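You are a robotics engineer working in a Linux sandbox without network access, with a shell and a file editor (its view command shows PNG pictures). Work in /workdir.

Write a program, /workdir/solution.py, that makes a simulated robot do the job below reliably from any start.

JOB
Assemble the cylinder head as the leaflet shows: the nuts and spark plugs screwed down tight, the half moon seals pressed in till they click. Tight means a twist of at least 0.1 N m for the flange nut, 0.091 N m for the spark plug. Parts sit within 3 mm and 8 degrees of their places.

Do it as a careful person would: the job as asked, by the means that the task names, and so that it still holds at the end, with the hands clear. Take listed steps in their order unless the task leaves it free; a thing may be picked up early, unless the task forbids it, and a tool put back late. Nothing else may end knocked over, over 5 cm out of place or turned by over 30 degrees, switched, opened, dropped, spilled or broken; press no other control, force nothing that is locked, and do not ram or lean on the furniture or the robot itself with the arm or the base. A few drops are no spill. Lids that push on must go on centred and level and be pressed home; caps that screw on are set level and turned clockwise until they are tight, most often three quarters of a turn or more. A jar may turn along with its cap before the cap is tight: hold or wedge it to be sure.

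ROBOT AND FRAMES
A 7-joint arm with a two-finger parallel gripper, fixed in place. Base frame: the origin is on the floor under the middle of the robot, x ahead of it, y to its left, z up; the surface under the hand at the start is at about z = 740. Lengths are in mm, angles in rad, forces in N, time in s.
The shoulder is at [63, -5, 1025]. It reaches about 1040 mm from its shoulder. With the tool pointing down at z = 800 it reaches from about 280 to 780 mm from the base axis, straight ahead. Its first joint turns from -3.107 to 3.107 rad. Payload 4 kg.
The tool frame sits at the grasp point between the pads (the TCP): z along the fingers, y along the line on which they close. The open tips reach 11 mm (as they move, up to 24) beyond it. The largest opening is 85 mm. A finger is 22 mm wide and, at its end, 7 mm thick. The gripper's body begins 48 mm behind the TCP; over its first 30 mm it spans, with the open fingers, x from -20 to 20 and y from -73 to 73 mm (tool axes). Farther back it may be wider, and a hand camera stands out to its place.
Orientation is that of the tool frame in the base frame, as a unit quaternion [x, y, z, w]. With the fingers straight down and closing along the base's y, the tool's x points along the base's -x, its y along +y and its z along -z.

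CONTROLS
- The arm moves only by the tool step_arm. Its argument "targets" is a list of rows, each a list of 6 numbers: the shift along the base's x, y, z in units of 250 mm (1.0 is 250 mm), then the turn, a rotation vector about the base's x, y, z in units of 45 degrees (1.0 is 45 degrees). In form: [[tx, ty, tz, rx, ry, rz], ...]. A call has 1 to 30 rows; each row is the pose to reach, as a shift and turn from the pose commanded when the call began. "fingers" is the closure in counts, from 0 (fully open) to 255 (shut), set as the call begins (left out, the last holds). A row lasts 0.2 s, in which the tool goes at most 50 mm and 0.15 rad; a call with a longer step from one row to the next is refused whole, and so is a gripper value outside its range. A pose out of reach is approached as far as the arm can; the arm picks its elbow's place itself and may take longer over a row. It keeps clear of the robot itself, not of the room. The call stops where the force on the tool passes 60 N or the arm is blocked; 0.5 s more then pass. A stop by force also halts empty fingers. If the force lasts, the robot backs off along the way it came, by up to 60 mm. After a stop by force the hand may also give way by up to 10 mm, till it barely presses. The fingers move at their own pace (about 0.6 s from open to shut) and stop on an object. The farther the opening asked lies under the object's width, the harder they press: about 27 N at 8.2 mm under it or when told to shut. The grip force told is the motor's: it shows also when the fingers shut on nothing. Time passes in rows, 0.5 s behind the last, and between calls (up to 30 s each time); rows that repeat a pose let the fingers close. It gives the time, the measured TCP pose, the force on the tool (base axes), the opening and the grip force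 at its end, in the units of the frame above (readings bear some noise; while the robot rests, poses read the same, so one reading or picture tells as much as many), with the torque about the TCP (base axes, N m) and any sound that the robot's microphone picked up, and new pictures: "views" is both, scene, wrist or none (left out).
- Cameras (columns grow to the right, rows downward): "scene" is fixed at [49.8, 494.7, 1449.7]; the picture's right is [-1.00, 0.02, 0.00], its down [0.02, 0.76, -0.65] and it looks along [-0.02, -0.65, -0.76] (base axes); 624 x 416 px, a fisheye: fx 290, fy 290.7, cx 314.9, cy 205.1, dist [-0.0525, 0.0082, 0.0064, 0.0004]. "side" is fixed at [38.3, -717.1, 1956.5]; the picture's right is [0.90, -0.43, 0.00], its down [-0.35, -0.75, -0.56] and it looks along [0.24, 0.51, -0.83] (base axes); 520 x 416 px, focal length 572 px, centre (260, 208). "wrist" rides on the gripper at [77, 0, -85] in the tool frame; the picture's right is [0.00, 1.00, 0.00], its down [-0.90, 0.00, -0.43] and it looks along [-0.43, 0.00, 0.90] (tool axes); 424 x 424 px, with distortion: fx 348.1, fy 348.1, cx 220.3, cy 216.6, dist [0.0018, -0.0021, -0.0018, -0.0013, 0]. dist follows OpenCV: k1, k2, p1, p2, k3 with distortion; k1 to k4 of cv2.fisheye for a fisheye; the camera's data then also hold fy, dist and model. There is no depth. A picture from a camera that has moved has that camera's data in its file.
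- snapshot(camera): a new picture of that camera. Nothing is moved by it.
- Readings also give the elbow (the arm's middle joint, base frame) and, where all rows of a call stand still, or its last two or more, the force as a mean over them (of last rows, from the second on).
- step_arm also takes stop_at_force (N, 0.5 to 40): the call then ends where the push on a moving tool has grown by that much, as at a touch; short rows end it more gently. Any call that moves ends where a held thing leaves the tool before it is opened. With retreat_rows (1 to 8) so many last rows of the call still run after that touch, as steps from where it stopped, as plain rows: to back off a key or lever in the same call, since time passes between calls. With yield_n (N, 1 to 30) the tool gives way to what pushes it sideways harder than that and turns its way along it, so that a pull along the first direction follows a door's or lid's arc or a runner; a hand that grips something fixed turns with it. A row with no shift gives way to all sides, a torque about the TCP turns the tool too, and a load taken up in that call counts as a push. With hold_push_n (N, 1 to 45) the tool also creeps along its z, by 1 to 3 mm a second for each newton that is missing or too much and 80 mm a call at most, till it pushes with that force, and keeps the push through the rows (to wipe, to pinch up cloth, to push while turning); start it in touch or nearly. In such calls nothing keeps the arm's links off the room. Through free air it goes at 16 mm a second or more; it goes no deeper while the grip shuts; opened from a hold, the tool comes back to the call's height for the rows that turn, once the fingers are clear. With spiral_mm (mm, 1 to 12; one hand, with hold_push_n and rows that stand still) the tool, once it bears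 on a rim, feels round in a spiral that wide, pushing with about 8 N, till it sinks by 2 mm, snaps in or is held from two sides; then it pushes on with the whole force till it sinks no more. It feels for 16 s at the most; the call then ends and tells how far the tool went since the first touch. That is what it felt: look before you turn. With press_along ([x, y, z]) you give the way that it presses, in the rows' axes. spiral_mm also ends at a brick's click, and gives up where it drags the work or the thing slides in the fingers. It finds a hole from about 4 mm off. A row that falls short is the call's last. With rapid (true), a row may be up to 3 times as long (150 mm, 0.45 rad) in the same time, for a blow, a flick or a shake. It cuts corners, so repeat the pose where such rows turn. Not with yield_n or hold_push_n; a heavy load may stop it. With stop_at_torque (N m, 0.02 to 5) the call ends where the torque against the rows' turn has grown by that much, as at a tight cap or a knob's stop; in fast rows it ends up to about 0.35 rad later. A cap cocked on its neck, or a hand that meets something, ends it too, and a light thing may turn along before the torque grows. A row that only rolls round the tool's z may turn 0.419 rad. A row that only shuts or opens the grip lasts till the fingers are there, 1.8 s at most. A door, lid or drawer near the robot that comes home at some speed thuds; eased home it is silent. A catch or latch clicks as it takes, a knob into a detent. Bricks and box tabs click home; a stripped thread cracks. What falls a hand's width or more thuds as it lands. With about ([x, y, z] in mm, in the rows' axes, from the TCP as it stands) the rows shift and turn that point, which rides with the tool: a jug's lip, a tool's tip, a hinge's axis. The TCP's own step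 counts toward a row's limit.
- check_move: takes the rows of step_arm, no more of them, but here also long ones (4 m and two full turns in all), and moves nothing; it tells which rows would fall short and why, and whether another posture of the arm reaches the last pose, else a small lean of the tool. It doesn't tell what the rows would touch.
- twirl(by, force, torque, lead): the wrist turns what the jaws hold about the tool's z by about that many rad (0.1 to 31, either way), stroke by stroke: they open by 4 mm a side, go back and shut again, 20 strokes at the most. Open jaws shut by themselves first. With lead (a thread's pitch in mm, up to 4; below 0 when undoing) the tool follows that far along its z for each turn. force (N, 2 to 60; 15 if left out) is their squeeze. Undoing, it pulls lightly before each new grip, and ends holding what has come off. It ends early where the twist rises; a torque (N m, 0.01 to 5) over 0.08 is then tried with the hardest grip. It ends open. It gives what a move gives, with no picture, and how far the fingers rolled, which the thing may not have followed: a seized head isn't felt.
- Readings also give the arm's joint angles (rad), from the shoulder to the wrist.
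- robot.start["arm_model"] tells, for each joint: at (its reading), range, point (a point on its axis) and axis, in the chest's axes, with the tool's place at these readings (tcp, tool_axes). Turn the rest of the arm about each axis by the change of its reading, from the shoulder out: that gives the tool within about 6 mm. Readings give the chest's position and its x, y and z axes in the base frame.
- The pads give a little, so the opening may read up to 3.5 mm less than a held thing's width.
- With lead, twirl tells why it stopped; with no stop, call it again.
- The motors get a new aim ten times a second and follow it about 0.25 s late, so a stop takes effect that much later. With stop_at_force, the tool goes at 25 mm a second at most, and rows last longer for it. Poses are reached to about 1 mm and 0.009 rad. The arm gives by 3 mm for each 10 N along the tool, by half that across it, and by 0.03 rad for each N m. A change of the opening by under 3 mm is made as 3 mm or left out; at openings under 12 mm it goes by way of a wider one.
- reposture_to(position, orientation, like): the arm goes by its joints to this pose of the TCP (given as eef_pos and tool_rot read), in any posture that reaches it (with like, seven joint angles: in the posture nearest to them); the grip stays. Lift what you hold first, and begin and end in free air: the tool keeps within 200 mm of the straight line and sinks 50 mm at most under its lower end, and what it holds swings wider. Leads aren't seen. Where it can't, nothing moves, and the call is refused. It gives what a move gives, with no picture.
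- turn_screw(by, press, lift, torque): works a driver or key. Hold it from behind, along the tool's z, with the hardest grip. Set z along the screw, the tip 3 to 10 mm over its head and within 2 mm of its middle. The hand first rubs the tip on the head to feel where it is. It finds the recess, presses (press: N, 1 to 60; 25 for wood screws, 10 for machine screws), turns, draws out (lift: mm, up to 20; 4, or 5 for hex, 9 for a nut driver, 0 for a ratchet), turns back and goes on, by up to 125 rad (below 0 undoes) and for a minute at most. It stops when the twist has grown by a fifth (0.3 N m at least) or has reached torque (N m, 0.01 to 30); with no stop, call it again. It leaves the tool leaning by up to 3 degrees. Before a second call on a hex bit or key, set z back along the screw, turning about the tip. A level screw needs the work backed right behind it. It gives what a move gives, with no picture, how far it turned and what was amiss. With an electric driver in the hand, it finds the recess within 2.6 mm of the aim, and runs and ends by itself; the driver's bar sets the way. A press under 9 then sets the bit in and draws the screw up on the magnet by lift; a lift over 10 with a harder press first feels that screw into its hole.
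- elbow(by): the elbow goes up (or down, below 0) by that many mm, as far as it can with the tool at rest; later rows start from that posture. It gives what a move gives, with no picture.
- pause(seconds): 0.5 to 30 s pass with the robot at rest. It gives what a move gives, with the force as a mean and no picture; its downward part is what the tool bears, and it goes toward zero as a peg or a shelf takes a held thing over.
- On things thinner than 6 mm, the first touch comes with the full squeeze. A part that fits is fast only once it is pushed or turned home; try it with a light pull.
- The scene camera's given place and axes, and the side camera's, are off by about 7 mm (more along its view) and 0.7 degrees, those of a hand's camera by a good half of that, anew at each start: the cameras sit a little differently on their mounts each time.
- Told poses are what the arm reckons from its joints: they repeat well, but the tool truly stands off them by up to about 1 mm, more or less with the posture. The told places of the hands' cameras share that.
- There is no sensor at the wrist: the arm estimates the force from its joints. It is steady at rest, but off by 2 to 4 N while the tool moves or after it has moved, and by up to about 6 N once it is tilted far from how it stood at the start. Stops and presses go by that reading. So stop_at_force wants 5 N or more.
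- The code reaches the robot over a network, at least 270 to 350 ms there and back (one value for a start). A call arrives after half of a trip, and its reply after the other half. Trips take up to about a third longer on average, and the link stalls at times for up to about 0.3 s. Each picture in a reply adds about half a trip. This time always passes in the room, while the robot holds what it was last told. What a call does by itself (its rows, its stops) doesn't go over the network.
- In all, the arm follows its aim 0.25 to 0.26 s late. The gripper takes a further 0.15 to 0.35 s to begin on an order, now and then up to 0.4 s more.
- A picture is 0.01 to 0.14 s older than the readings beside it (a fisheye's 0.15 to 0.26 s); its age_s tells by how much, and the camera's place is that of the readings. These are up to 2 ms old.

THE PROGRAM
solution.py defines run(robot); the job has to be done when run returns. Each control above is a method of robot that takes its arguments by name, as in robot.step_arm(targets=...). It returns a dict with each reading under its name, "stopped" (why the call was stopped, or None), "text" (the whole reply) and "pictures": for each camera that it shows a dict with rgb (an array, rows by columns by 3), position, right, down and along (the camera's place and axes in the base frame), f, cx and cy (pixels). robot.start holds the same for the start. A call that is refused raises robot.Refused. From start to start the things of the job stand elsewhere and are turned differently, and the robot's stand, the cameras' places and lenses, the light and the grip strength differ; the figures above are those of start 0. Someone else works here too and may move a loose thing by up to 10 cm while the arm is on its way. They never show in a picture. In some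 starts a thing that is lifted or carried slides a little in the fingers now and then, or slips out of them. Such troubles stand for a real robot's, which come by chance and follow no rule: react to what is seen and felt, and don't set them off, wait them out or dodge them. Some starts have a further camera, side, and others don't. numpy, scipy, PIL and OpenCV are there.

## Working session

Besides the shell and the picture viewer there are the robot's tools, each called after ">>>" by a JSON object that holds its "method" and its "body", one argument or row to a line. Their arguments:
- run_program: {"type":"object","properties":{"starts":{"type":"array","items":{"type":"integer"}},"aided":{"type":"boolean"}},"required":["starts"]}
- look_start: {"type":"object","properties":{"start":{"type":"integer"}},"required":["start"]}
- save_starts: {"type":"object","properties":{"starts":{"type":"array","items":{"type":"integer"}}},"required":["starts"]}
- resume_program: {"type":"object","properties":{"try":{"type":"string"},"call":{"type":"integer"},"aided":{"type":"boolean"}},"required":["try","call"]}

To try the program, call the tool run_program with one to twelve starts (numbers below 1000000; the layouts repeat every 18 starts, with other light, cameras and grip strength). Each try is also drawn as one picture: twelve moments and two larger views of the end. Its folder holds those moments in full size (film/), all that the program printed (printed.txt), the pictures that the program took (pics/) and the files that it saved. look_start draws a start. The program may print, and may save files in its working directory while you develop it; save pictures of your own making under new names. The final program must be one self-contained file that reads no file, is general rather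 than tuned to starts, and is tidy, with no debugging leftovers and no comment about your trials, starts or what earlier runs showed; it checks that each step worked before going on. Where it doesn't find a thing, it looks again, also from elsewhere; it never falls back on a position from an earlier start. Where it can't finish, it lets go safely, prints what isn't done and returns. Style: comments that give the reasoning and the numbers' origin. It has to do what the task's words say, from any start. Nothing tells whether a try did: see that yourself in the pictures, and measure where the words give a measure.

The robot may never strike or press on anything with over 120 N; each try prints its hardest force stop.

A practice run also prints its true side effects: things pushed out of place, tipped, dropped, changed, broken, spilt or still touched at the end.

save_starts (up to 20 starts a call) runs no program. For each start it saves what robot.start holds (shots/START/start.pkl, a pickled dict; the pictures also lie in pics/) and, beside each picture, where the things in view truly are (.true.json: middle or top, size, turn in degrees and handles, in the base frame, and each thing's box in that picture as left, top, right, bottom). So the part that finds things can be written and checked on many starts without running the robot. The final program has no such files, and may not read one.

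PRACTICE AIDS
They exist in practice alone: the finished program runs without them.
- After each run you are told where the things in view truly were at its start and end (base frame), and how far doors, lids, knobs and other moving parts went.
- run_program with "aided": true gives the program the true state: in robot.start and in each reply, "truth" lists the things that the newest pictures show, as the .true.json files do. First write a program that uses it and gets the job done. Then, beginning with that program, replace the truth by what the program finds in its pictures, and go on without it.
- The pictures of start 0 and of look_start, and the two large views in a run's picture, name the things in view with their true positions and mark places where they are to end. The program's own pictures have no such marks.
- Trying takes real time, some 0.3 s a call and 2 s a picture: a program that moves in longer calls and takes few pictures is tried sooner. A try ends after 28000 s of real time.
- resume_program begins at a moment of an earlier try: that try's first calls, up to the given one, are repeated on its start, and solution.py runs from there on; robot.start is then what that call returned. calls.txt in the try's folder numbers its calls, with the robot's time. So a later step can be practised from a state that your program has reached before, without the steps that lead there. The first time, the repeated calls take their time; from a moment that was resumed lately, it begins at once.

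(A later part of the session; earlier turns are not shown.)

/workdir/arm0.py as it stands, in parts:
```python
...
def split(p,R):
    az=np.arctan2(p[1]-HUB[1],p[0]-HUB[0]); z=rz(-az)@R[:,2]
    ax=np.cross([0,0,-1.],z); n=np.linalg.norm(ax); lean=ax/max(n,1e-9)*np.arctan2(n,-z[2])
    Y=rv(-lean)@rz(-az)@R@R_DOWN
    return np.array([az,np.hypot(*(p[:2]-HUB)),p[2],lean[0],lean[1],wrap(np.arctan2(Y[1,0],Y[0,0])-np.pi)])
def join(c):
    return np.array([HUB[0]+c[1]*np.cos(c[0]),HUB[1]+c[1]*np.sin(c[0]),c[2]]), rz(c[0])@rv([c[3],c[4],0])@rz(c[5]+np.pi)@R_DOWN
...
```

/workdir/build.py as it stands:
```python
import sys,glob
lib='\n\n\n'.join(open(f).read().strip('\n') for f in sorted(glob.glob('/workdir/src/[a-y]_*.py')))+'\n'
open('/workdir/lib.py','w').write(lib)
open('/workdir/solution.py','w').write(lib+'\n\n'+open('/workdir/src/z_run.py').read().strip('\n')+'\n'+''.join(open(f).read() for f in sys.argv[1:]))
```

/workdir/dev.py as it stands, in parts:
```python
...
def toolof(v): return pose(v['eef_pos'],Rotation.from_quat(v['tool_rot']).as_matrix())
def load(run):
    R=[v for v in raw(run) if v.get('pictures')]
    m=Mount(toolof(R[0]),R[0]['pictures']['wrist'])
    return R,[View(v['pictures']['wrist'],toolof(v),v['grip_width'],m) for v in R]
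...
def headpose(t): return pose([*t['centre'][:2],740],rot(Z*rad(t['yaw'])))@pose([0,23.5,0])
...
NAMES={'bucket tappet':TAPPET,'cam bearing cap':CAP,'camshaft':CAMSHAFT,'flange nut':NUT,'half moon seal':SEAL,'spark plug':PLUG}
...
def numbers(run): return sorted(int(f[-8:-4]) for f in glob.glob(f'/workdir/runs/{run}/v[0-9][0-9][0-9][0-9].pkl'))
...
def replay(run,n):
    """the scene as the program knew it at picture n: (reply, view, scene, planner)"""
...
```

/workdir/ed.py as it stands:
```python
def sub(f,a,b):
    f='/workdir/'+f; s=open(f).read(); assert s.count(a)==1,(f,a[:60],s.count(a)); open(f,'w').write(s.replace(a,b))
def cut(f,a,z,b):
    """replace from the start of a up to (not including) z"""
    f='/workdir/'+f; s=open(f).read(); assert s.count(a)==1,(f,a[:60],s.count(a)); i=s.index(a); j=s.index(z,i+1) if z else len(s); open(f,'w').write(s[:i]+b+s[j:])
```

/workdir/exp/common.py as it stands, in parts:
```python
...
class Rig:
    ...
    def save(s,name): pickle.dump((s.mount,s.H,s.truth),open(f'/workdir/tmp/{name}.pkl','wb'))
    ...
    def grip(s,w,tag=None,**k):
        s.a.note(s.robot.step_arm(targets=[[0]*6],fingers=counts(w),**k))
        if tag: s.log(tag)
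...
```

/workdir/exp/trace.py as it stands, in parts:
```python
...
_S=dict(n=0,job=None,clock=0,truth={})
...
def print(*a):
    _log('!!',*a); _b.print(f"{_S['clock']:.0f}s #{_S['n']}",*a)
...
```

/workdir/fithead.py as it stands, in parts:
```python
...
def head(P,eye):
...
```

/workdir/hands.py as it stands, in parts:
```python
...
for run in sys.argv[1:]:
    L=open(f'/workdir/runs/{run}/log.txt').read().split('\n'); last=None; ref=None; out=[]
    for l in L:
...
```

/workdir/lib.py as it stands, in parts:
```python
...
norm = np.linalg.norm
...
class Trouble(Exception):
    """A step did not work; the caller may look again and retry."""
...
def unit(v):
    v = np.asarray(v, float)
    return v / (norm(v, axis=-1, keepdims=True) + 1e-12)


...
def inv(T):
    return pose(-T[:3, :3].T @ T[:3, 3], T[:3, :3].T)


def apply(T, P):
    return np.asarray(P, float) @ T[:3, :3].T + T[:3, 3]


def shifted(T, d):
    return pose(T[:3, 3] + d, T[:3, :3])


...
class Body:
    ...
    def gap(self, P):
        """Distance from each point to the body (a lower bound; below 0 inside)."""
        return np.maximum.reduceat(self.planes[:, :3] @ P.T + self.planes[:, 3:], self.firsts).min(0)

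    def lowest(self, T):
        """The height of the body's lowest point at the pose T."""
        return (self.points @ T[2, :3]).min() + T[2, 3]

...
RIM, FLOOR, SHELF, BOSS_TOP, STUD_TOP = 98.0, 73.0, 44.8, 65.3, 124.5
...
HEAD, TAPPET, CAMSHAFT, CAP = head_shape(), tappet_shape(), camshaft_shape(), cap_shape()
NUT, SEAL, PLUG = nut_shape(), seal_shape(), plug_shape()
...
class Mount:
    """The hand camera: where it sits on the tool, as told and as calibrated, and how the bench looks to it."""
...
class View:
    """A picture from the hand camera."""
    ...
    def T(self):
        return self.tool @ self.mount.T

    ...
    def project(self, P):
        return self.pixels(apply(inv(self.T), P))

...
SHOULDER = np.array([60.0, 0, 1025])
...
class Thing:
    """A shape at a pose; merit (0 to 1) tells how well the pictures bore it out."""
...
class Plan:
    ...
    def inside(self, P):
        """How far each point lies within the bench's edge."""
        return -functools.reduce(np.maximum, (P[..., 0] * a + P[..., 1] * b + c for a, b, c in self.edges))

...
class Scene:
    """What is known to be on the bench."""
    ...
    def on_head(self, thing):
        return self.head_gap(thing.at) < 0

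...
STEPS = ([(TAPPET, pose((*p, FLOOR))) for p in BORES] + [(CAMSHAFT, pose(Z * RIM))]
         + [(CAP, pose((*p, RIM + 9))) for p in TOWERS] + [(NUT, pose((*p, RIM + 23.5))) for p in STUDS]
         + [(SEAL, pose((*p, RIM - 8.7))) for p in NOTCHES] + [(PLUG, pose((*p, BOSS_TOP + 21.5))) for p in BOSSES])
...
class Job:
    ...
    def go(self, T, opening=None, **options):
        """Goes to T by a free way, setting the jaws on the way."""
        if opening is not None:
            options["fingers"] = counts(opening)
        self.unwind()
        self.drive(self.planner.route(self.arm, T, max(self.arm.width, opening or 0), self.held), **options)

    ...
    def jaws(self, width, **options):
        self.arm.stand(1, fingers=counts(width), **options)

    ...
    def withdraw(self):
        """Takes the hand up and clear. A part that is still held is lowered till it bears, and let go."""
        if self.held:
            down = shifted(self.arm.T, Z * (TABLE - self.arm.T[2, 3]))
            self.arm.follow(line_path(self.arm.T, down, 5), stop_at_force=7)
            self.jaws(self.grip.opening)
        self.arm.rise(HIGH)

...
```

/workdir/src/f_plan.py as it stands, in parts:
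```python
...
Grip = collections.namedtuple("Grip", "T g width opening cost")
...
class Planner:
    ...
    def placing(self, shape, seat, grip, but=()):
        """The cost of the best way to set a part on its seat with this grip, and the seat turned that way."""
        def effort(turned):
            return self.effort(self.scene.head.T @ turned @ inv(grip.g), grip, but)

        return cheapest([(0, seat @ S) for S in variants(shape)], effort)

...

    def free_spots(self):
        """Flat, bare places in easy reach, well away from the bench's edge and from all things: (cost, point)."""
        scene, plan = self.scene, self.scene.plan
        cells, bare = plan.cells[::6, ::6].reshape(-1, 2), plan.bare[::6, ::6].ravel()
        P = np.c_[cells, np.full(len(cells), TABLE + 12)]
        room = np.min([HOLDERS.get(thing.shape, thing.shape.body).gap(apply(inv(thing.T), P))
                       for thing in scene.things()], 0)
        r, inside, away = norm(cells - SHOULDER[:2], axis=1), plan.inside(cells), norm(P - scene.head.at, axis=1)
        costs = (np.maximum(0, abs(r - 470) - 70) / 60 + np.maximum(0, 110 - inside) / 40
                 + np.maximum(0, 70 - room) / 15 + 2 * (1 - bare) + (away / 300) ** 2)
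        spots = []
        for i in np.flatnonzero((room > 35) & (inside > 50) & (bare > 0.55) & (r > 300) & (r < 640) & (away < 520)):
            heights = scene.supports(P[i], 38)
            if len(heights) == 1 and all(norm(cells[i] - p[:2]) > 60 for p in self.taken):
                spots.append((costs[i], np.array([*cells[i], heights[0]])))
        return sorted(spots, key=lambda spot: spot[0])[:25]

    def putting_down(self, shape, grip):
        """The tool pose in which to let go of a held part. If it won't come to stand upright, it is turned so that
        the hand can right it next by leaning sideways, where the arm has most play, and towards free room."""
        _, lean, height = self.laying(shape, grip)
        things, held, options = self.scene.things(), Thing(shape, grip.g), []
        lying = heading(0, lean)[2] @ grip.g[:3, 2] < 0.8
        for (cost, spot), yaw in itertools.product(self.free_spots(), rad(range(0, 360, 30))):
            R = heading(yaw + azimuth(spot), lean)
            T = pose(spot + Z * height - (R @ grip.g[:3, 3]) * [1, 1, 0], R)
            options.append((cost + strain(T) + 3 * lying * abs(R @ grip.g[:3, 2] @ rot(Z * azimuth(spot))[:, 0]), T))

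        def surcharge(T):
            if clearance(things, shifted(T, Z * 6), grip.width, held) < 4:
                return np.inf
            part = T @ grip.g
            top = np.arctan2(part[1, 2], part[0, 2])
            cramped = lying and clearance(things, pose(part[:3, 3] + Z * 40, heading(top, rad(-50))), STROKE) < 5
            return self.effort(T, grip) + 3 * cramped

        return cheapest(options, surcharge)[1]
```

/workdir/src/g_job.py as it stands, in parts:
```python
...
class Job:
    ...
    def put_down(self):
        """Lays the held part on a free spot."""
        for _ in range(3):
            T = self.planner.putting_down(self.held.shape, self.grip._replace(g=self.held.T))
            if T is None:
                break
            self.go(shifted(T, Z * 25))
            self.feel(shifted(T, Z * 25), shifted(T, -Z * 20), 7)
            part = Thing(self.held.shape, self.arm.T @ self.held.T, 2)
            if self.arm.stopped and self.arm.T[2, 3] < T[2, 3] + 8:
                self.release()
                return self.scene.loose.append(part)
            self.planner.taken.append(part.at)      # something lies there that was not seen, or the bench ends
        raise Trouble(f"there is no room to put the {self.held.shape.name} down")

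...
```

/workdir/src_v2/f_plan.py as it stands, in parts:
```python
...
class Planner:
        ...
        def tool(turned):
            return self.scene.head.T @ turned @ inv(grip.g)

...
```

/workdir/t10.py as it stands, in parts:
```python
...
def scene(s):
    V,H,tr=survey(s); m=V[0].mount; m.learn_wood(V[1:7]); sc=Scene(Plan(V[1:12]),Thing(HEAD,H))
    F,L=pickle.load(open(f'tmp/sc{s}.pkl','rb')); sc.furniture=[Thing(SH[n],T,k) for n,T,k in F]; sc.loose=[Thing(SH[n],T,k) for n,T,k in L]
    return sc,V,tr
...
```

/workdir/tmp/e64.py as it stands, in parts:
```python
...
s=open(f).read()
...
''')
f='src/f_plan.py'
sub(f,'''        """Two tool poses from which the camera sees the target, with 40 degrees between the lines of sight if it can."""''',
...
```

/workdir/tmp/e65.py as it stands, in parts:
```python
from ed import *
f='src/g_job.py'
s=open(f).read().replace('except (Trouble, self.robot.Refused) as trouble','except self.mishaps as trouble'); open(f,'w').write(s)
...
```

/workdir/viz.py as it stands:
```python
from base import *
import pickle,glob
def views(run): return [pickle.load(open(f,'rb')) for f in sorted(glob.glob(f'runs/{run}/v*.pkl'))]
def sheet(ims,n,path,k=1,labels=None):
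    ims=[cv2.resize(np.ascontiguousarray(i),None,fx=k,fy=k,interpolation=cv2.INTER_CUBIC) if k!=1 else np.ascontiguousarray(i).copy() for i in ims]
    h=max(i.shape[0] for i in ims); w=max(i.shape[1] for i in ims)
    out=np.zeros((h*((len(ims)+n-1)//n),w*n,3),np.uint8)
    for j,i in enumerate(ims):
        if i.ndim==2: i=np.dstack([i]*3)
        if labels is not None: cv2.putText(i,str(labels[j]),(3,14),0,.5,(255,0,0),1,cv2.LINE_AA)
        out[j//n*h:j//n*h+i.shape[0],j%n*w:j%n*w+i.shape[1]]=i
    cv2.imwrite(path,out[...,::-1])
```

```bash
cd /workdir && cat dev.py | head -60 && cat > exp/t53.py <<'EOF'
# the leaflet, flattened, from the runs' pictures
import sys; sys.path.insert(0,'exp')
from dev import *
import PIL.Image
out=[]
for run in sys.argv[1:]:
    best=None
    for n in numbers(run):
        r=pickle.load(open(f'runs/{run}/v{n:04d}.pkl','rb'))
        if r['things']: 
            L=[T for name,T,m in r['things'] if name=='leaflet'][0]; M=r['mount']; break
    uu,vv=np.meshgrid(np.linspace(-210,210,630),np.linspace(1,0,450))
    P=apply(L,np.stack([uu,148*vv,4+261*vv],-1).reshape(-1,3))
    img=np.zeros((450*630,3),np.uint8); q=np.zeros(450*630)
    nrm=L[:3,:3]@unit(np.array([0,-261.,148]))
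    for n in numbers(run):
        r=pickle.load(open(f'runs/{run}/v{n:04d}.pkl','rb'))
        m=Mount(toolof(r),r['pictures']['wrist']); m.T=M
        v=View(r['pictures']['wrist'],toolof(r),r['grip_width'],m)
        d=v.T[:3,3]-P; s=(d@nrm)/norm(d,axis=1)**2
        uv=v.project(P); ok=(uv>2).all(1)&(uv<v.size-3).all(1)&(apply(inv(v.T),P)[:,2]>50)&(uv[:,1]<250)&(s>q)
        if ok.any():
            w=cv2.remap(v.rgb,uv.reshape(450,630,2).astype(np.float32),None,cv2.INTER_CUBIC).reshape(-1,3)
            img[ok]=w[ok]; q[ok]=s[ok]
    out.append(img.reshape(450,630,3))
PIL.Image.fromarray(np.vstack([np.hstack(out[k:k+2]) for k in range(0,len(out),2)])).save('tmp/a.png')
EOF
./py exp/t53.py 038_start32 038_start35 038_start37 038_start38
```

```text
import pickle,glob,time
from lib import *
from viz import sheet,views as raw
np.set_printoptions(precision=2,suppress=True,linewidth=200)
def runname(s): return f'006_start{s}' if s<9 else f'007_start{s}'
def toolof(v): return pose(v['eef_pos'],Rotation.from_quat(v['tool_rot']).as_matrix())
def load(run):
    R=[v for v in raw(run) if v.get('pictures')]
    m=Mount(toolof(R[0]),R[0]['pictures']['wrist'])
    return R,[View(v['pictures']['wrist'],toolof(v),v['grip_width'],m) for v in R]
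def truths(s):
    out={}
    for f in glob.glob(f'/workdir/shots/{s}/pics/*.true.json'):
        import json; j=json.load(open(f))
        for t in (j if isinstance(j,list) else j['things']): out[(t['name'],tuple(t['centre']))]=t
    return list(out.values())
def headpose(t): return pose([*t['centre'][:2],740],rot(Z*rad(t['yaw'])))@pose([0,23.5,0])
def draw(view,things,z=2,crop=None,at=None,blockers=()):
    im=view.rgb; o=np.zeros(2)
    if crop:
        c=np.clip(view.project(things[0][1][:3,3] if at is None else at).astype(int),crop,424-crop); im=im[c[1]-crop:c[1]+crop,c[0]-crop:c[0]+crop]; o=c-crop
    im=cv2.resize(im,None,fx=z,fy=z,interpolation=cv2.INTER_CUBIC)
    for k,(sh,T) in enumerate(things):
        for u in view.outline(sh,T,blockers)[1]-o: cv2.circle(im,tuple(np.round(((u+.5)*z-.5)*16).astype(int)),13,[(255,0,0),(0,255,0),(0,128,255)][k%3],-1,cv2.LINE_AA,4)
    return im
def show(T): return np.r_[T[:3,3],np.degrees(Rotation.from_matrix(T[:3,:3]).as_euler('xyz'))]
NAMES={'bucket tappet':TAPPET,'cam bearing cap':CAP,'camshaft':CAMSHAFT,'flange nut':NUT,'half moon seal':SEAL,'spark plug':PLUG}
def survey(s):
    m,H,tr=pickle.load(open('tmp/cal.pkl','rb'))[s]; R,V=load(runname(s)); V[0].mount.T=m
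    return V,H,tr
SH={s.name:s for s in (HEAD,LEAFLET,PLUG_BOARD,CAM_BOARD,*NAMES.values())}
def rec(run,n,m=None):
    """a traced picture: (reply, view)"""
    r=pickle.load(open(f'/workdir/runs/{run}/v{n:04d}.pkl','rb'))
    if m is None:
        m=Mount(toolof(r),r['pictures']['wrist']); m.T=r['mount']; m.wood=r['wood']
        if np.ndim(m.wood)==0: m.learn_wood([View(q['pictures']['wrist'],toolof(q),85,m) for q in [pickle.load(open(f'/workdir/runs/{run}/v{k:04d}.pkl','rb')) for k in numbers(run)[:6]]])
    return r,View(r['pictures']['wrist'],toolof(r),r['grip_width'],m)
def numbers(run): return sorted(int(f[-8:-4]) for f in glob.glob(f'/workdir/runs/{run}/v[0-9][0-9][0-9][0-9].pkl'))
def things(r): return [Thing(SH[n],T,k) for n,T,k in r['things']]
def trueof(r,shape,p):
    L=[t for t in r.get('truth',[]) if NAMES.get(t['name']) is shape]
    return min(L,key=lambda t:norm(t['centre']-p)) if L else None
def replay(run,n):
    """the scene as the program knew it at picture n: (reply, view, scene, planner)"""
    r,v=rec(run,n); th=things(r)
    p=Plan.__new__(Plan); p.views=[]; p.cells=np.moveaxis(np.indices(p.SIZE),0,-1)*p.CELL+p.CORNER
    p.edges,p.__dict__['bare']=pickle.load(open(f'/workdir/runs/{run}/plan.pkl','rb'))
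    sc=Scene(p,th[0]); k=1
    if 'fitted' in r: sc.fitted=[(SH[n],T) for n,T in r['fitted']]; k+=len(sc.fitted); sc.losses=r['losses']
    while 'fitted' not in r and k<len(th) and k<=len(STEPS) and th[k].shape is STEPS[k-1][0] and norm(apply(th[0].T,STEPS[k-1][1][:3,3])-th[k].at)<4: sc.fitted.append(STEPS[k-1]); k+=1
    sc.furniture=[t for t in th[k:] if t.shape in (LEAFLET,*BOARDS)]; sc.loose=[t for t in th[k:] if t not in sc.furniture]
    return r,v,sc,Planner(sc,v.mount)
```

View /workdir/tmp/a.png

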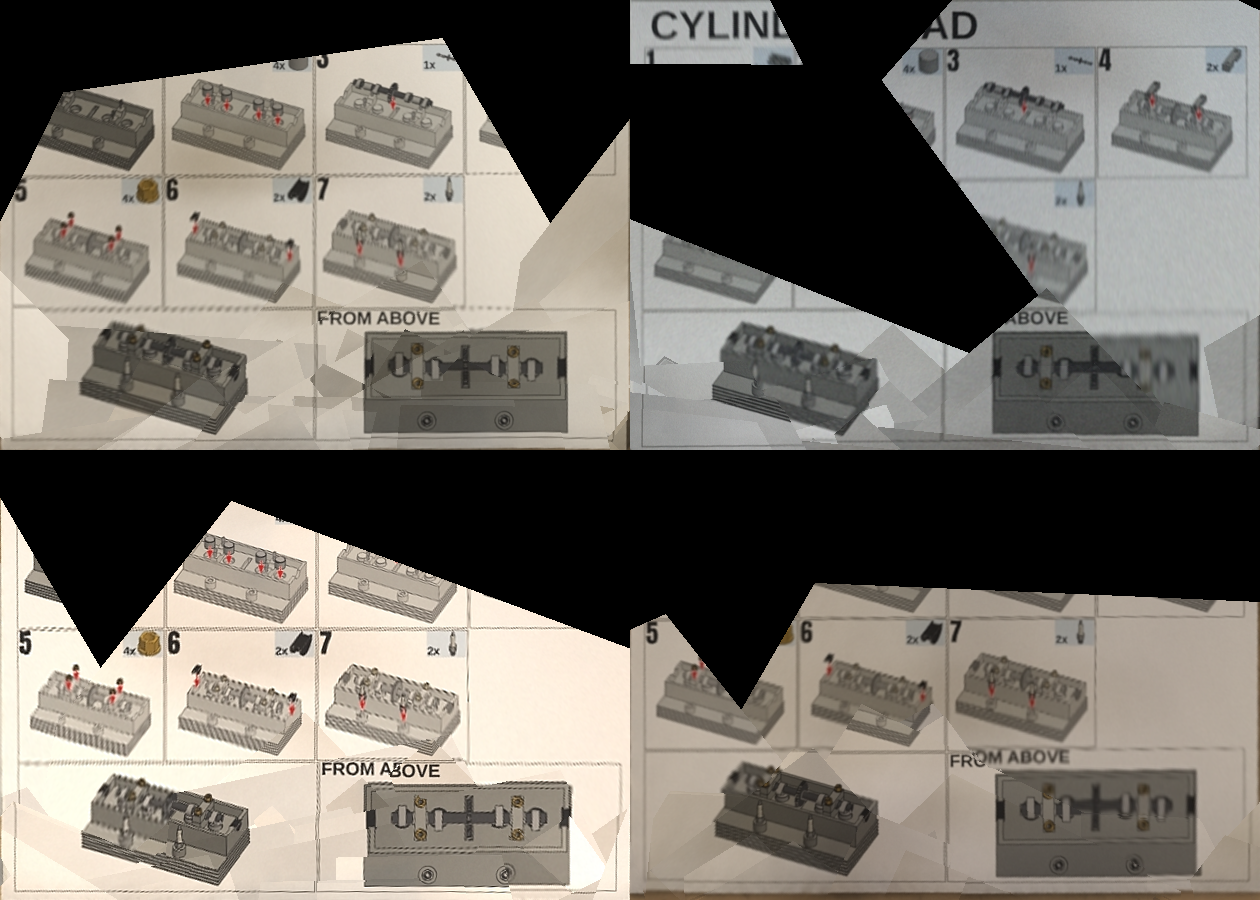

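```bash
cd /workdir && cat > exp/t54.py <<'EOF'
# final true poses in the head's frame
import sys; sys.path.insert(0,'exp')
from dev import *
for run in sys.argv[1:]:
    last={}
    ns=numbers(run)
    for n in ns[-8:]:
        r=pickle.load(open(f'runs/{run}/v{n:04d}.pkl','rb'))
        hs=[t for t in r['truth'] if t['name']=='cylinder head']
        if hs: H=headpose(hs[0])
        for t in r['truth']:
            if t['name'] in NAMES:
                p=apply(inv(H),t['centre'])
                k=min(range(len(STEPS)),key=lambda k:norm(STEPS[k][1][:3,3]-p)+1e3*(STEPS[k][0] is not NAMES[t['name']]))
                last[k]=(norm(STEPS[k][1][:3,3]-p),t['tilt'])
    print(run,' '.join(f'{last[k][0]:.1f}/{last[k][1]}' if k in last else '-' for k in range(len(STEPS))))
EOF
./py exp/t54.py $(cd runs; ls -d 03[78]_start*); grep -H -B1 "slipped out" runs/0{24,36,37,38}_start*/log.txt | grep -v '^--' | paste - - | sed -E 's/runs\/([0-9a-z_]+)\/log.txt-(#[0-9]+) [0-9]+s ([a-z_<]+) [^[]*(\[[^]]*\]).*again: the (.*) slipped.*/\1 \2 \3 \4 \5/' | cut -c1-150
```

```text
037_start24 1.4/0 1.5/0 0.6/0 0.8/0 0.5/0 1.6/0 0.7/0 1.2/0 1.8/0 1.0/0 1.5/0 1.5/0 1.2/0 0.9/0 0.6/0
037_start27 0.1/0 0.4/0 0.9/0 1.9/0 1.3/0 0.3/0 0.9/0 0.5/0 0.6/0 1.0/0 1.1/0 1.4/0 2.4/0 0.9/0 1.5/0
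037_start28 0.7/0 1.0/0 1.1/0 1.6/0 0.6/0 1.1/0 1.6/0 0.7/0 1.0/0 1.2/0 1.5/0 0.9/0 1.5/0 0.6/0 0.8/0
037_start29 1.5/0 1.4/0 0.6/0 1.4/0 0.5/0 0.5/0 1.5/0 1.1/0 1.1/0 1.2/0 1.1/0 0.9/0 1.5/0 0.9/0 0.9/0
037_start30 0.9/0 0.9/0 0.6/0 1.4/0 0.7/0 0.7/0 0.5/0 0.5/0 0.7/0 0.5/0 1.1/0 1.2/0 1.5/0 0.7/0 0.9/0
037_start31 0.6/0 0.7/0 0.7/0 0.5/0 0.6/0 0.3/0 0.3/0 1.2/0 0.5/0 0.5/0 0.7/0 1.1/0 1.1/0 0.8/0 0.3/0
038_start32 0.6/0 0.5/0 2.0/0 2.6/0 1.0/0 0.6/0 2.5/0 0.6/0 1.0/0 1.4/0 1.9/0 0.7/0 2.7/0 0.7/0 1.7/0
038_start33 1.3/0 0.8/0 0.2/0 0.6/0 1.0/0 1.0/0 0.7/0 1.3/0 1.4/0 0.5/0 0.7/0 1.9/0 0.9/0 0.9/0 0.6/0
038_start35 0.5/0 0.5/0 1.0/0 0.4/0 1.0/0 0.6/0 0.3/0 0.5/0 0.6/0 0.7/0 0.9/0 1.0/0 1.0/0 0.4/0 0.5/0
038_start37 1.6/0 1.5/0 0.8/0 0.2/0 0.9/0 1.3/0 0.4/0 1.1/0 1.7/0 0.6/0 0.9/0 2.1/0 0.9/0 0.8/0 1.2/0
038_start38 1.3/0 0.5/0 0.4/0 1.0/0 0.7/0 1.5/0 0.6/0 0.8/0 1.2/0 0.7/0 0.7/0 1.5/0 1.4/0 0.3/0 0.5/0
038_start49 0.6/0 0.7/0 0.7/0 0.5/0 0.6/0 0.3/0 0.3/0 1.2/0 0.5/0 0.5/0 0.7/0 1.1/0 1.0/0 0.8/0 0.3/0
024_start19 #104 pick<fetch [387.8  10.6  42.7] bearing cap
024_start19 #156 go<put_down<fetch [ 379.1 -235.4  100.2] flange nut
024_start34 #168 pick<fetch [-301.8  -26.4   42.8] flange nut
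037_start27 #191 go<carry_to<set_in [163.9 -75.6 153.5] flange nut
038_start32 #142 go<carry_to<set_in [224.8  -9.2 154.4] flange nut
038_start33 #140 go<put_down<fetch [-251.9   -1.9  158.9] flange nut
038_start37 #113 go<carry_to<set_in [-231.5   68.6   45.7] bearing cap
038_start37 #199 go<put_down<fetch [-241.9   12.9  163.3] flange nut
038_start49 #38 go<carry_to<set_in [-211.6   22.   164. ] tappet
038_start49 #60 pick<fetch [-350.5  -20.3   53.8] tappet
```

```bash
cd /workdir && cat exp/drop.py; ls exp runs; grep -l resume exp/*.py; for r in runs/0{1[5-9],2[0-9],3[0-5]}_start*; do echo -n "$r: "; tail -3 $r/printed.txt 2>/dev/null | tr '\n' '|' | cut -c1-200; echo; done
```

```text
# ---- development: let go of parts on purpose, to practise the recovery
import random as _r
DROP=dict(p=0.5,head=0.25,kinds=None,most=1)
_carry=Job.carry_to; _D={}
def _carry_drop(self,seat):
    sh=self.held.shape; key=(sh.name,tuple(seat[:3,3].round()))
    if 'seed' not in _D: _D['seed']=1; _r.seed(int(self.scene.head.at[0]*1000))
    if _D.get(key,0)<DROP['most'] and (DROP['kinds'] is None or sh.name in DROP['kinds']):
        _D[key]=_D.get(key,0)+1
        if _r.random()<(1 if sh is CAMSHAFT else DROP['p']):
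            _,turned=self.planner.placing(sh,seat,self.grip)
            T=shifted(self.scene.head.T@turned@inv(self.held.T),Z*(STUD_TOP+20-sh.body.lowest(seat)))
            path=self.planner.route(self.arm,T,self.arm.width,self.held)
            on=[HEAD.body.gap(apply(inv(self.scene.head.T),[[*(P@self.held.T)[:2,3],TABLE+20]]))[0]<0 for P in path]
            want=_r.random()<DROP['head']
            ks=[k for k in range(1,len(path)-3) if on[k]==want and (want or k<16)] or [1]
            k=_r.choice(ks)
            self.drive(path[:k]); held=self.held; self.held=None
            self.arm.follow(path[k:k+3],fingers=counts(self.grip.opening+10))
            self.lost=Thing(sh,self.arm.T@held.T)
            raise Trouble(f"DROPPED {sh.name} {'over head' if want else ''} from {self.lost.at.round()}")
    return _carry(self,seat)
Job.carry_to=_carry_drop

_S['budget']=9000
_install=Job.install
def _install_on(self,shape,seat):
    try: _install(self,shape,seat)
    except Stuck as e:
        print('STUCK',e)
        if self.held: self.withdraw(); self.held=None
Job.install=_install_on
exp:
__pycache__
common.py
drop.py
e1.py
e2.py
e3.py
e4.py
e5.py
n1.py
n2.py
only_plug.py
only_tappet.py
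t14.py
t15.py
t16.py
t17.py
t18.py
t19.py
t30.py
t31.py
t32.py
t33.py
t34.py
t35.py
t40.py
t41.py
t42.py
t43.py
t44.py
t45.py
t46.py
t47.py
t48.py
t49.py
t50.py
t51.py
t52.py
t53.py
t54.py
trace.py
wind.py
wind2.py

runs:
006_start0
006_start1
006_start2
006_start3
006_start4
006_start5
006_start6
006_start7
006_start8
007_start10
007_start11
007_start12
007_start13
007_start14
007_start15
007_start16
007_start17
007_start9
008_start9
009_start9
010_start9
011_start0
011_start13
011_start14
011_start3
011_start5
011_start9
013_start1
013_start16
013_start2
013_start3
013_start4
013_start6
014_start1
014_start16
014_start2
014_start4
014_start6
014_start7
015_start1
016_start1
017_start10
017_start11
017_start12
017_start15
017_start17
017_start8
018_start10
018_start17
018_start2
018_start5
019_start1
019_start4
019_start7
019_start9
020_start0
020_start13
020_start3
020_start6
021_start0
021_start14
021_start3
021_start6
022_start14
022_start4
023_start14
023_start4
024_start19
024_start22
024_start24
024_start25
024_start26
024_start34
036_start18
036_start20
036_start21
036_start23
036_start24
036_start27
036_start28
036_start29
037_start24
037_start27
037_start28
037_start29
037_start30
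037_start31
038_start32
038_start33
038_start35
038_start37
038_start38
038_start49
runs/015_start1: 1 1 [-73.8 -24.5 130.8] [-1.8  0.1  1. ] z0 131.1 S 12.7|1 2 [-74.  -22.1 130.7] [-2.1 -0.2  0.5] z0 130.8 S 12.7|1 3 [-74.4 -22.3 131. ] [-1.9  0.1  0.4] z0 131.1 S 12.7|

runs/016_start1:    spiral 500 [-73.3 -27.3 126.4] F [-1.7  1.6  1. ] w 12.7 the tool went since the first touch: [-2.6, 2.4, -1.8]|1 -4.5 503 [-73.6 -28.2 128.4]|   spiral 512 [-73.7 -27.9 126. ] F [-1.2  0.9 -0. ] w

runs/017_start10: 1882s #301 The cylinder head is assembled.|1884s #302 end|

runs/017_start11: 1746s #277 The cylinder head is assembled.|1748s #278 end|

runs/017_start12: 1748s #279 The cylinder head is assembled.|1750s #280 end|

runs/017_start15: 1735s #278 The cylinder head is assembled.|1737s #279 end|

runs/017_start17: 1804s #293 The cylinder head is assembled.|1807s #294 end|

runs/017_start8: 269s #77 Trying again: the camshaft slipped out of the jaws.|433s #113 Not finished: no camshaft is to be found. Still to fit: 1 x camshaft, 2 x bearing cap, 4 x flange nut, 2 x half moon seal, 2 x sp

runs/018_start10: 2754s #501 Trying again: DROPPED spark plug  from [239. 385. 924.].|2936s #519 The cylinder head is assembled.|2938s #520 end|

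runs/018_start17: 2461s #485 STUCK no spark plug is to be found|2461s #485 The cylinder head is assembled.|2468s #486 end|

runs/018_start2: 2551s #440 STUCK no spark plug is to be found|2551s #440 The cylinder head is assembled.|2583s #441 end|

runs/018_start5: 4852s #1260 STUCK no spark plug is to be found|4852s #1260 The cylinder head is assembled.|4862s #1261 end|

runs/019_start1: 406s #81 Trying again: DROPPED spark plug  from [ 634. -109.  924.].|569s #98 The cylinder head is assembled.|571s #99 end|

runs/019_start4: 666s #132 STUCK no spark plug is to be found|666s #132 The cylinder head is assembled.|680s #133 end|

runs/019_start7: 289s #49 Trying again: DROPPED spark plug  from [342. 124. 924.].|454s #66 The cylinder head is assembled.|456s #67 end|

runs/019_start9: 321s #54 Trying again: DROPPED spark plug  from [352. 211. 923.].|583s #97 The cylinder head is assembled.|585s #98 end|

runs/020_start0: 769s #218 STUCK no tappet is to be found|769s #218 The cylinder head is assembled.|782s #219 end|

runs/020_start13: 471s #138 Trying again: DROPPED tappet over head from [458. -38. 902.].|591s #170 The cylinder head is assembled.|593s #171 end|

runs/020_start3: 1884s #434 Trying again: DROPPED tappet  from [421.  78. 901.].|1963s #458 The cylinder head is assembled.|1965s #459 end|

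runs/020_start6: 2052s #518 STUCK no tappet is to be found|2052s #518 The cylinder head is assembled.|2054s #519 end|

runs/021_start0: 543s #157 Trying again: DROPPED tappet  from [534.   9. 901.].|603s #175 The cylinder head is assembled.|605s #176 end|

runs/021_start14: 648s #173 STUCK no tappet is to be found|648s #173 The cylinder head is assembled.|650s #174 end|

runs/021_start3: 589s #155 Trying again: DROPPED tappet over head from [443. -11. 901.].|765s #200 The cylinder head is assembled.|767s #201 end|

runs/021_start6: 746s #191 Trying again: DROPPED tappet over head from [488. 335. 901.].|904s #232 The cylinder head is assembled.|906s #233 end|

runs/022_start14: 51s #15 110 620 -15 [ 1.65  0.7  -0.6   1.03  0.44  1.26 -0.25] [-159.  602. 1032.] []|51s #15 Not finished: row 2 steps farther than a row can; nothing moved. Still to fit: 4 x tappet, 1 x camshaft, 

runs/022_start4: 0s #0 Not finished: row 2 steps farther than a row can; nothing moved. Still to fit: 4 x tappet, 1 x camshaft, 2 x bearing cap, 4 x flange nut, 2 x half moon seal, 2 x spark plug.|1s #1 end|

runs/023_start14: 62s #17 70 620 -20 [ 0.96  0.54 -0.44  1.28  0.29  1.02 -0.2 ] [ 269.  577. 1032.] []|62s #17 The cylinder head is assembled.|63s #18 end|

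runs/023_start4: 64s #18 70 620 -20 [ 0.97  0.54 -0.43  1.28  0.29  1.02 -0.21] [ 271.  578. 1032.] []|64s #18 The cylinder head is assembled.|66s #19 end|

runs/024_start19: 525s #156 Trying again: the flange nut slipped out of the jaws.|1994s #352 The cylinder head is assembled.|1996s #353 end|

runs/024_start22: 1888s #305 The cylinder head is assembled.|1890s #306 end|

runs/024_start24: 424s #148 Trying again: the hand can't get to the tappet's place.|433s #153 Not finished: the tappet could not be fitted. Still to fit: 4 x tappet, 1 x camshaft, 2 x bearing cap, 4 x flange nut, 2 x h

runs/024_start25: 1809s #290 The cylinder head is assembled.|1812s #291 end|

runs/024_start26: 1836s #283 The cylinder head is assembled.|1838s #284 end|

runs/024_start34: 733s #168 Trying again: the flange nut slipped out of the jaws.|1924s #314 The cylinder head is assembled.|1926s #315 end|

runs/03[0-5]_start*: 
```

```bash
cd /workdir && cat > tmp/e1.py <<'EOF'
from ed import *
sub('src/f_plan.py','''    def free_spots(self):
        """Flat, bare places in easy reach, well away from the bench's edge and from all things: (cost, point)."""
''','''    def free_spots(self, start):
        """Flat, bare places in easy reach, well away from the bench's edge and from all things: (cost, point).
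        The way from start should be short, and not lead over the open head."""
''')
sub('src/f_plan.py','''                spots.append((costs[i], np.array([*cells[i], heights[0]])))
''','''                way = np.linspace((*start[:2], P[i, 2]), P[i], 20)
                crossing = np.mean(HEAD.body.gap(apply(inv(scene.head.T), way)) < 10)
                spots.append((costs[i] + norm(way[-1] - way[0]) * (1 + 5 * crossing) / 500,
                              np.array([*cells[i], heights[0]])))
''')
sub('src/f_plan.py','def putting_down(self, shape, grip):','def putting_down(self, shape, grip, start):')
sub('src/f_plan.py','itertools.product(self.free_spots(), ','itertools.product(self.free_spots(start), ')
sub('src/g_job.py','self.grip._replace(g=self.held.T))','self.grip._replace(g=self.held.T), self.arm.T[:3, 3])')
EOF
./py tmp/e1.py && python build.py exp/trace.py && cat > exp/t55.py <<'EOF'
# put-down spots, replayed
import sys,re; sys.path.insert(0,'exp')
from dev import *
for run in sys.argv[1:]:
    L=open(f'runs/{run}/log.txt').read().split('\n')
    for i,l in enumerate(L):
        if 'putting_down' in l:
            n=int(re.match(r'#(\d+)',L[i-1]).group(1))-1
            if n not in numbers(run): continue
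            r,v,sc,pl=replay(run,n); p=v.tool[:3,3]
            part=min(sc.loose,key=lambda t:norm(t.at-p)); sc.loose.remove(part)
            old=np.array([float(x) for x in l.split('[')[1].strip(' ]').split()[:3]])
            g=inv(v.tool)@part.T; w=r['grip_width']
            T=pl.putting_down(part.shape,Grip(v.tool,g,w,w+13,0),p)
            B=inv(sc.head.T)
            print(run,n,part.shape.name,'from',apply(B,p)[:2].round(),'old',apply(B,old)[:2].round(),'new',T is not None and apply(B,T[:3,3]).round(),'inside',T is not None and sc.plan.inside(T[:3,3]).round(),'r',T is not None and norm((T[:3,3]-SHOULDER)[:2]).round())
EOF
./py exp/t55.py $(cd runs; ls -d 03[78]_start* 036_start{18,20,21,23})
```

```text
036_start18 208 half moon seal from [ 156. -175.] old [-149. -180.] new [ 101. -187.   24.] inside 287.0 r 503.0
036_start20 130 flange nut from [181. 244.] old [ -60. -174.] new [ 75. 130.  29.] inside 255.0 r 643.0
036_start20 158 flange nut from [384. 264.] old [ -60. -174.] new [ 74. 130.  28.] inside 255.0 r 643.0
036_start20 248 half moon seal from [-401.  -91.] old [ -56. -173.] new [ -56. -173.   29.] inside 99.0 r 465.0
036_start21 218 half moon seal from [-208.  -18.] old [ 98. 126.] new [-149.  118.   32.] inside 305.0 r 513.0
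036_start23 205 half moon seal from [-242.  160.] old [376.  37.] new [-278.  183.   24.] inside 347.0 r 571.0
036_start23 234 half moon seal from [-274. -194.] old [166. 128.] new [-311.  -27.   41.] inside 195.0 r 417.0
037_start24 96 bearing cap from [328.  82.] old [-287.  -47.] new [ 138. -162.   29.] inside 83.0 r 443.0
037_start24 121 bearing cap from [389.  84.] old [-290.  -50.] new [ 142. -165.   29.] inside 80.0 r 442.0
037_start24 222 half moon seal from [-383.  142.] old [-284.  -55.] new [-284.  -55.   37.] inside 193.0 r 542.0
037_start27 96 bearing cap from [ -27. -163.] old [-268.    1.] new [-268.  -23.   39.] inside 183.0 r 471.0
037_start27 223 half moon seal from [-208.  -91.] old [-271.    8.] new [-271.    8.   46.] inside 214.0 r 498.0
037_start27 251 half moon seal from [-83. 100.] old [-273.    7.] new [-272.    8.   42.] inside 213.0 r 498.0
037_start28 108 bearing cap from [353. 226.] old [-310.   12.] new [-310.   12.   33.] inside 199.0 r 536.0
037_start28 120 bearing cap from [-293.   20.] old [ 69. 127.] new [-314.   11.   30.] inside 199.0 r 538.0
037_start28 130 bearing cap from [ 79. 128.] old [-272.   20.] new [-40. 137.  29.] inside 305.0 r 619.0
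037_start29 96 bearing cap from [ -18. -164.] old [336. -70.] new [336. -70.  38.] inside 136.0 r 553.0
037_start29 229 half moon seal from [-192.  -64.] old [-252.   -8.] new [-253.   -8.   35.] inside 197.0 r 564.0
037_start30 110 bearing cap from [ 435. -112.] old [-265.  -28.] new [334.  53.  38.] inside 270.0 r 598.0
037_start30 217 half moon seal from [-337.  146.] old [329. -17.] new [-275.  -12.   37.] inside 204.0 r 563.0
037_start31 239 half moon seal from [-408.   65.] old [-280.    2.] new [-279.    2.   42.] inside 192.0 r 440.0
037_start31 267 half moon seal from [-195.   76.] old [-280.    4.] new [-280.    4.   46.] inside 193.0 r 442.0
038_start32 110 bearing cap from [476. -13.] old [-240.    5.] new [ 104. -170.   30.] inside 82.0 r 395.0
038_start32 184 flange nut from [ 251. -269.] old [ 281. -119.] new [ 281. -119.   37.] inside 168.0 r 530.0
038_start32 232 half moon seal from [-373.  -27.] old [ 321. -141.] new [-275.   15.   43.] inside 187.0 r 595.0
038_start33 97 bearing cap from [415. -76.] old [-350.  -14.] new [330.  -3.  30.] inside 177.0 r 621.0
038_start33 138 flange nut from [371. 202.] old [-275.   -6.] new [237.  14.  39.] inside 198.0 r 585.0
038_start33 167 flange nut from [-204.  -62.] old [289.   7.] new [-359.  -19.   33.] inside 190.0 r 579.0
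038_start35 95 bearing cap from [460. -11.] old [-146.  133.] new [-146.  133.   21.] inside 309.0 r 450.0
038_start35 189 flange nut from [408.  67.] old [-122.  130.] new [-122.  130.   29.] inside 310.0 r 452.0
038_start35 221 half moon seal from [-406.   77.] old [-244.  239.] new [-244.  239.   26.] inside 393.0 r 549.0
038_start37 100 bearing cap from [380.  10.] old [-231.   69.] new [ 147. -162.   24.] inside 106.0 r 535.0
038_start37 152 flange nut from [ 452. -215.] old [-231.   69.] new [ 147. -161.   29.] inside 108.0 r 536.0
038_start37 197 flange nut from [ 388. -234.] old [-405.  121.] new [ 123. -187.   26.] inside 75.0 r 502.0
038_start37 208 flange nut from [-275.   76.] old [-416.  119.] new [-408.  143.   24.] inside 218.0 r 576.0
038_start37 235 flange nut from [354. -89.] old [-231.   73.] new [ 120. -173.   29.] inside 87.0 r 506.0
038_start37 267 half moon seal from [-269.  -97.] old [-231.   74.] new [-231.   74.   42.] inside 209.0 r 507.0
038_start38 147 flange nut from [384. 265.] old [ -55. -168.] new [ 74. 131.  28.] inside 256.0 r 643.0
038_start38 175 flange nut from [174. 235.] old [ -50. -177.] new [ 78. 120.  28.] inside 245.0 r 631.0
038_start38 241 half moon seal from [-400.  -91.] old [ -56. -174.] new [ -56. -174.   29.] inside 98.0 r 464.0
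038_start49 220 half moon seal from [-408.   65.] old [-280.    2.] new [-280.    2.   42.] inside 187.0 r 440.0
038_start49 248 half moon seal from [-196.   77.] old [-281.    6.] new [-281.    5.   46.] inside 190.0 r 443.0
```

```bash
cd /workdir && cat > tmp/e1.py <<'EOF'
from ed import *
sub('src/f_plan.py','np.maximum(0, 110 - inside) / 40','np.maximum(0, 110 - inside) / 25')
EOF
./py tmp/e1.py && cat > exp/nutdrop.py <<'EOF'
# ---- development: let go of a nut over the head on purpose, again and again, to practise the recovery
import random as _r
_N=dict(drops=0,reserve=[],most=6)
_S['budget']=4000
class _Done(BaseException): pass
def _nuts(job): return [(apply(inv(job.scene.head.T),t['centre']).round(),t['tilt']) for t in _S.get('last',[]) if t['name']=='flange nut']
_credit=Scene.credit
def _credit2(self,thing,shape):
    if shape is NUT and any(norm(thing.at-p)<15 for p in _N['reserve']): return -np.inf
    return _credit(self,thing,shape)
Scene.credit=_credit2
_carry=Job.carry_to
def _carry_drop(self,seat):
    sh=self.held.shape
    if sh is not NUT: return _carry(self,seat)
    if _N['drops']: print('RECOVERED')
    else: _r.seed(int(self.scene.head.at[0]*1000)+_N.get('seed',0))
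    if _N['drops']>=_N['most']: raise _Done
    _N['drops']+=1
    if not _N['reserve']: _N['reserve']=[t.at.copy() for t in self.scene.loose if t.shape is NUT]
    _,turned=self.planner.placing(sh,seat,self.grip)
    at=Z*0 if _r.random()<0.3 else np.array([_r.uniform(-140,140),_r.uniform(-45,45),0])-seat[:3,3]*[1,1,0]
    T=shifted(self.scene.head.T@shifted(turned,at+[_r.uniform(-1,1),_r.uniform(-1,1),0])@inv(self.held.T),Z*(STUD_TOP+_r.uniform(15,30)-sh.body.lowest(seat)))
    self.go(T); held=self.held; self.held=None
    self.jaws(30); self.jaws(0)
    self.lost=Thing(sh,self.arm.T@held.T)
    raise Trouble(f"DROPPED from {apply(inv(self.scene.head.T),self.lost.at).round()}")
Job.carry_to=_carry_drop
_near=Job.search_near
def _near2(self,lost):
    r=_near(self,lost); print('near',r,[n for n in _nuts(self) if norm(n[0][:2])<230]); return r
Job.search_near=_near2
_install=Job.install
def _install_on(self,shape,seat):
    if shape is not NUT: return _install(self,shape,seat)
    for k in range(4):
        try:
            _install(self,shape,seat); print('FITTED'); self.scene.fitted.pop(); raise _Done
        except Stuck as e:
            print('STUCK',e)
            if self.held: self.withdraw(); self.held=None
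            self.lost=None
            _N['reserve']=_N['reserve'][1:]+[t.at.copy() for t in self.scene.loose if t.shape is NUT and self.scene.on_head(t)]
            if k==1: break
    raise _Done
Job.install=_install_on
_run2=run
def run(robot):
    try: _run2(robot)
    except _Done: print('done')
EOF
python build.py exp/trace.py exp/nutdrop.py
```

```text
(no output)
```

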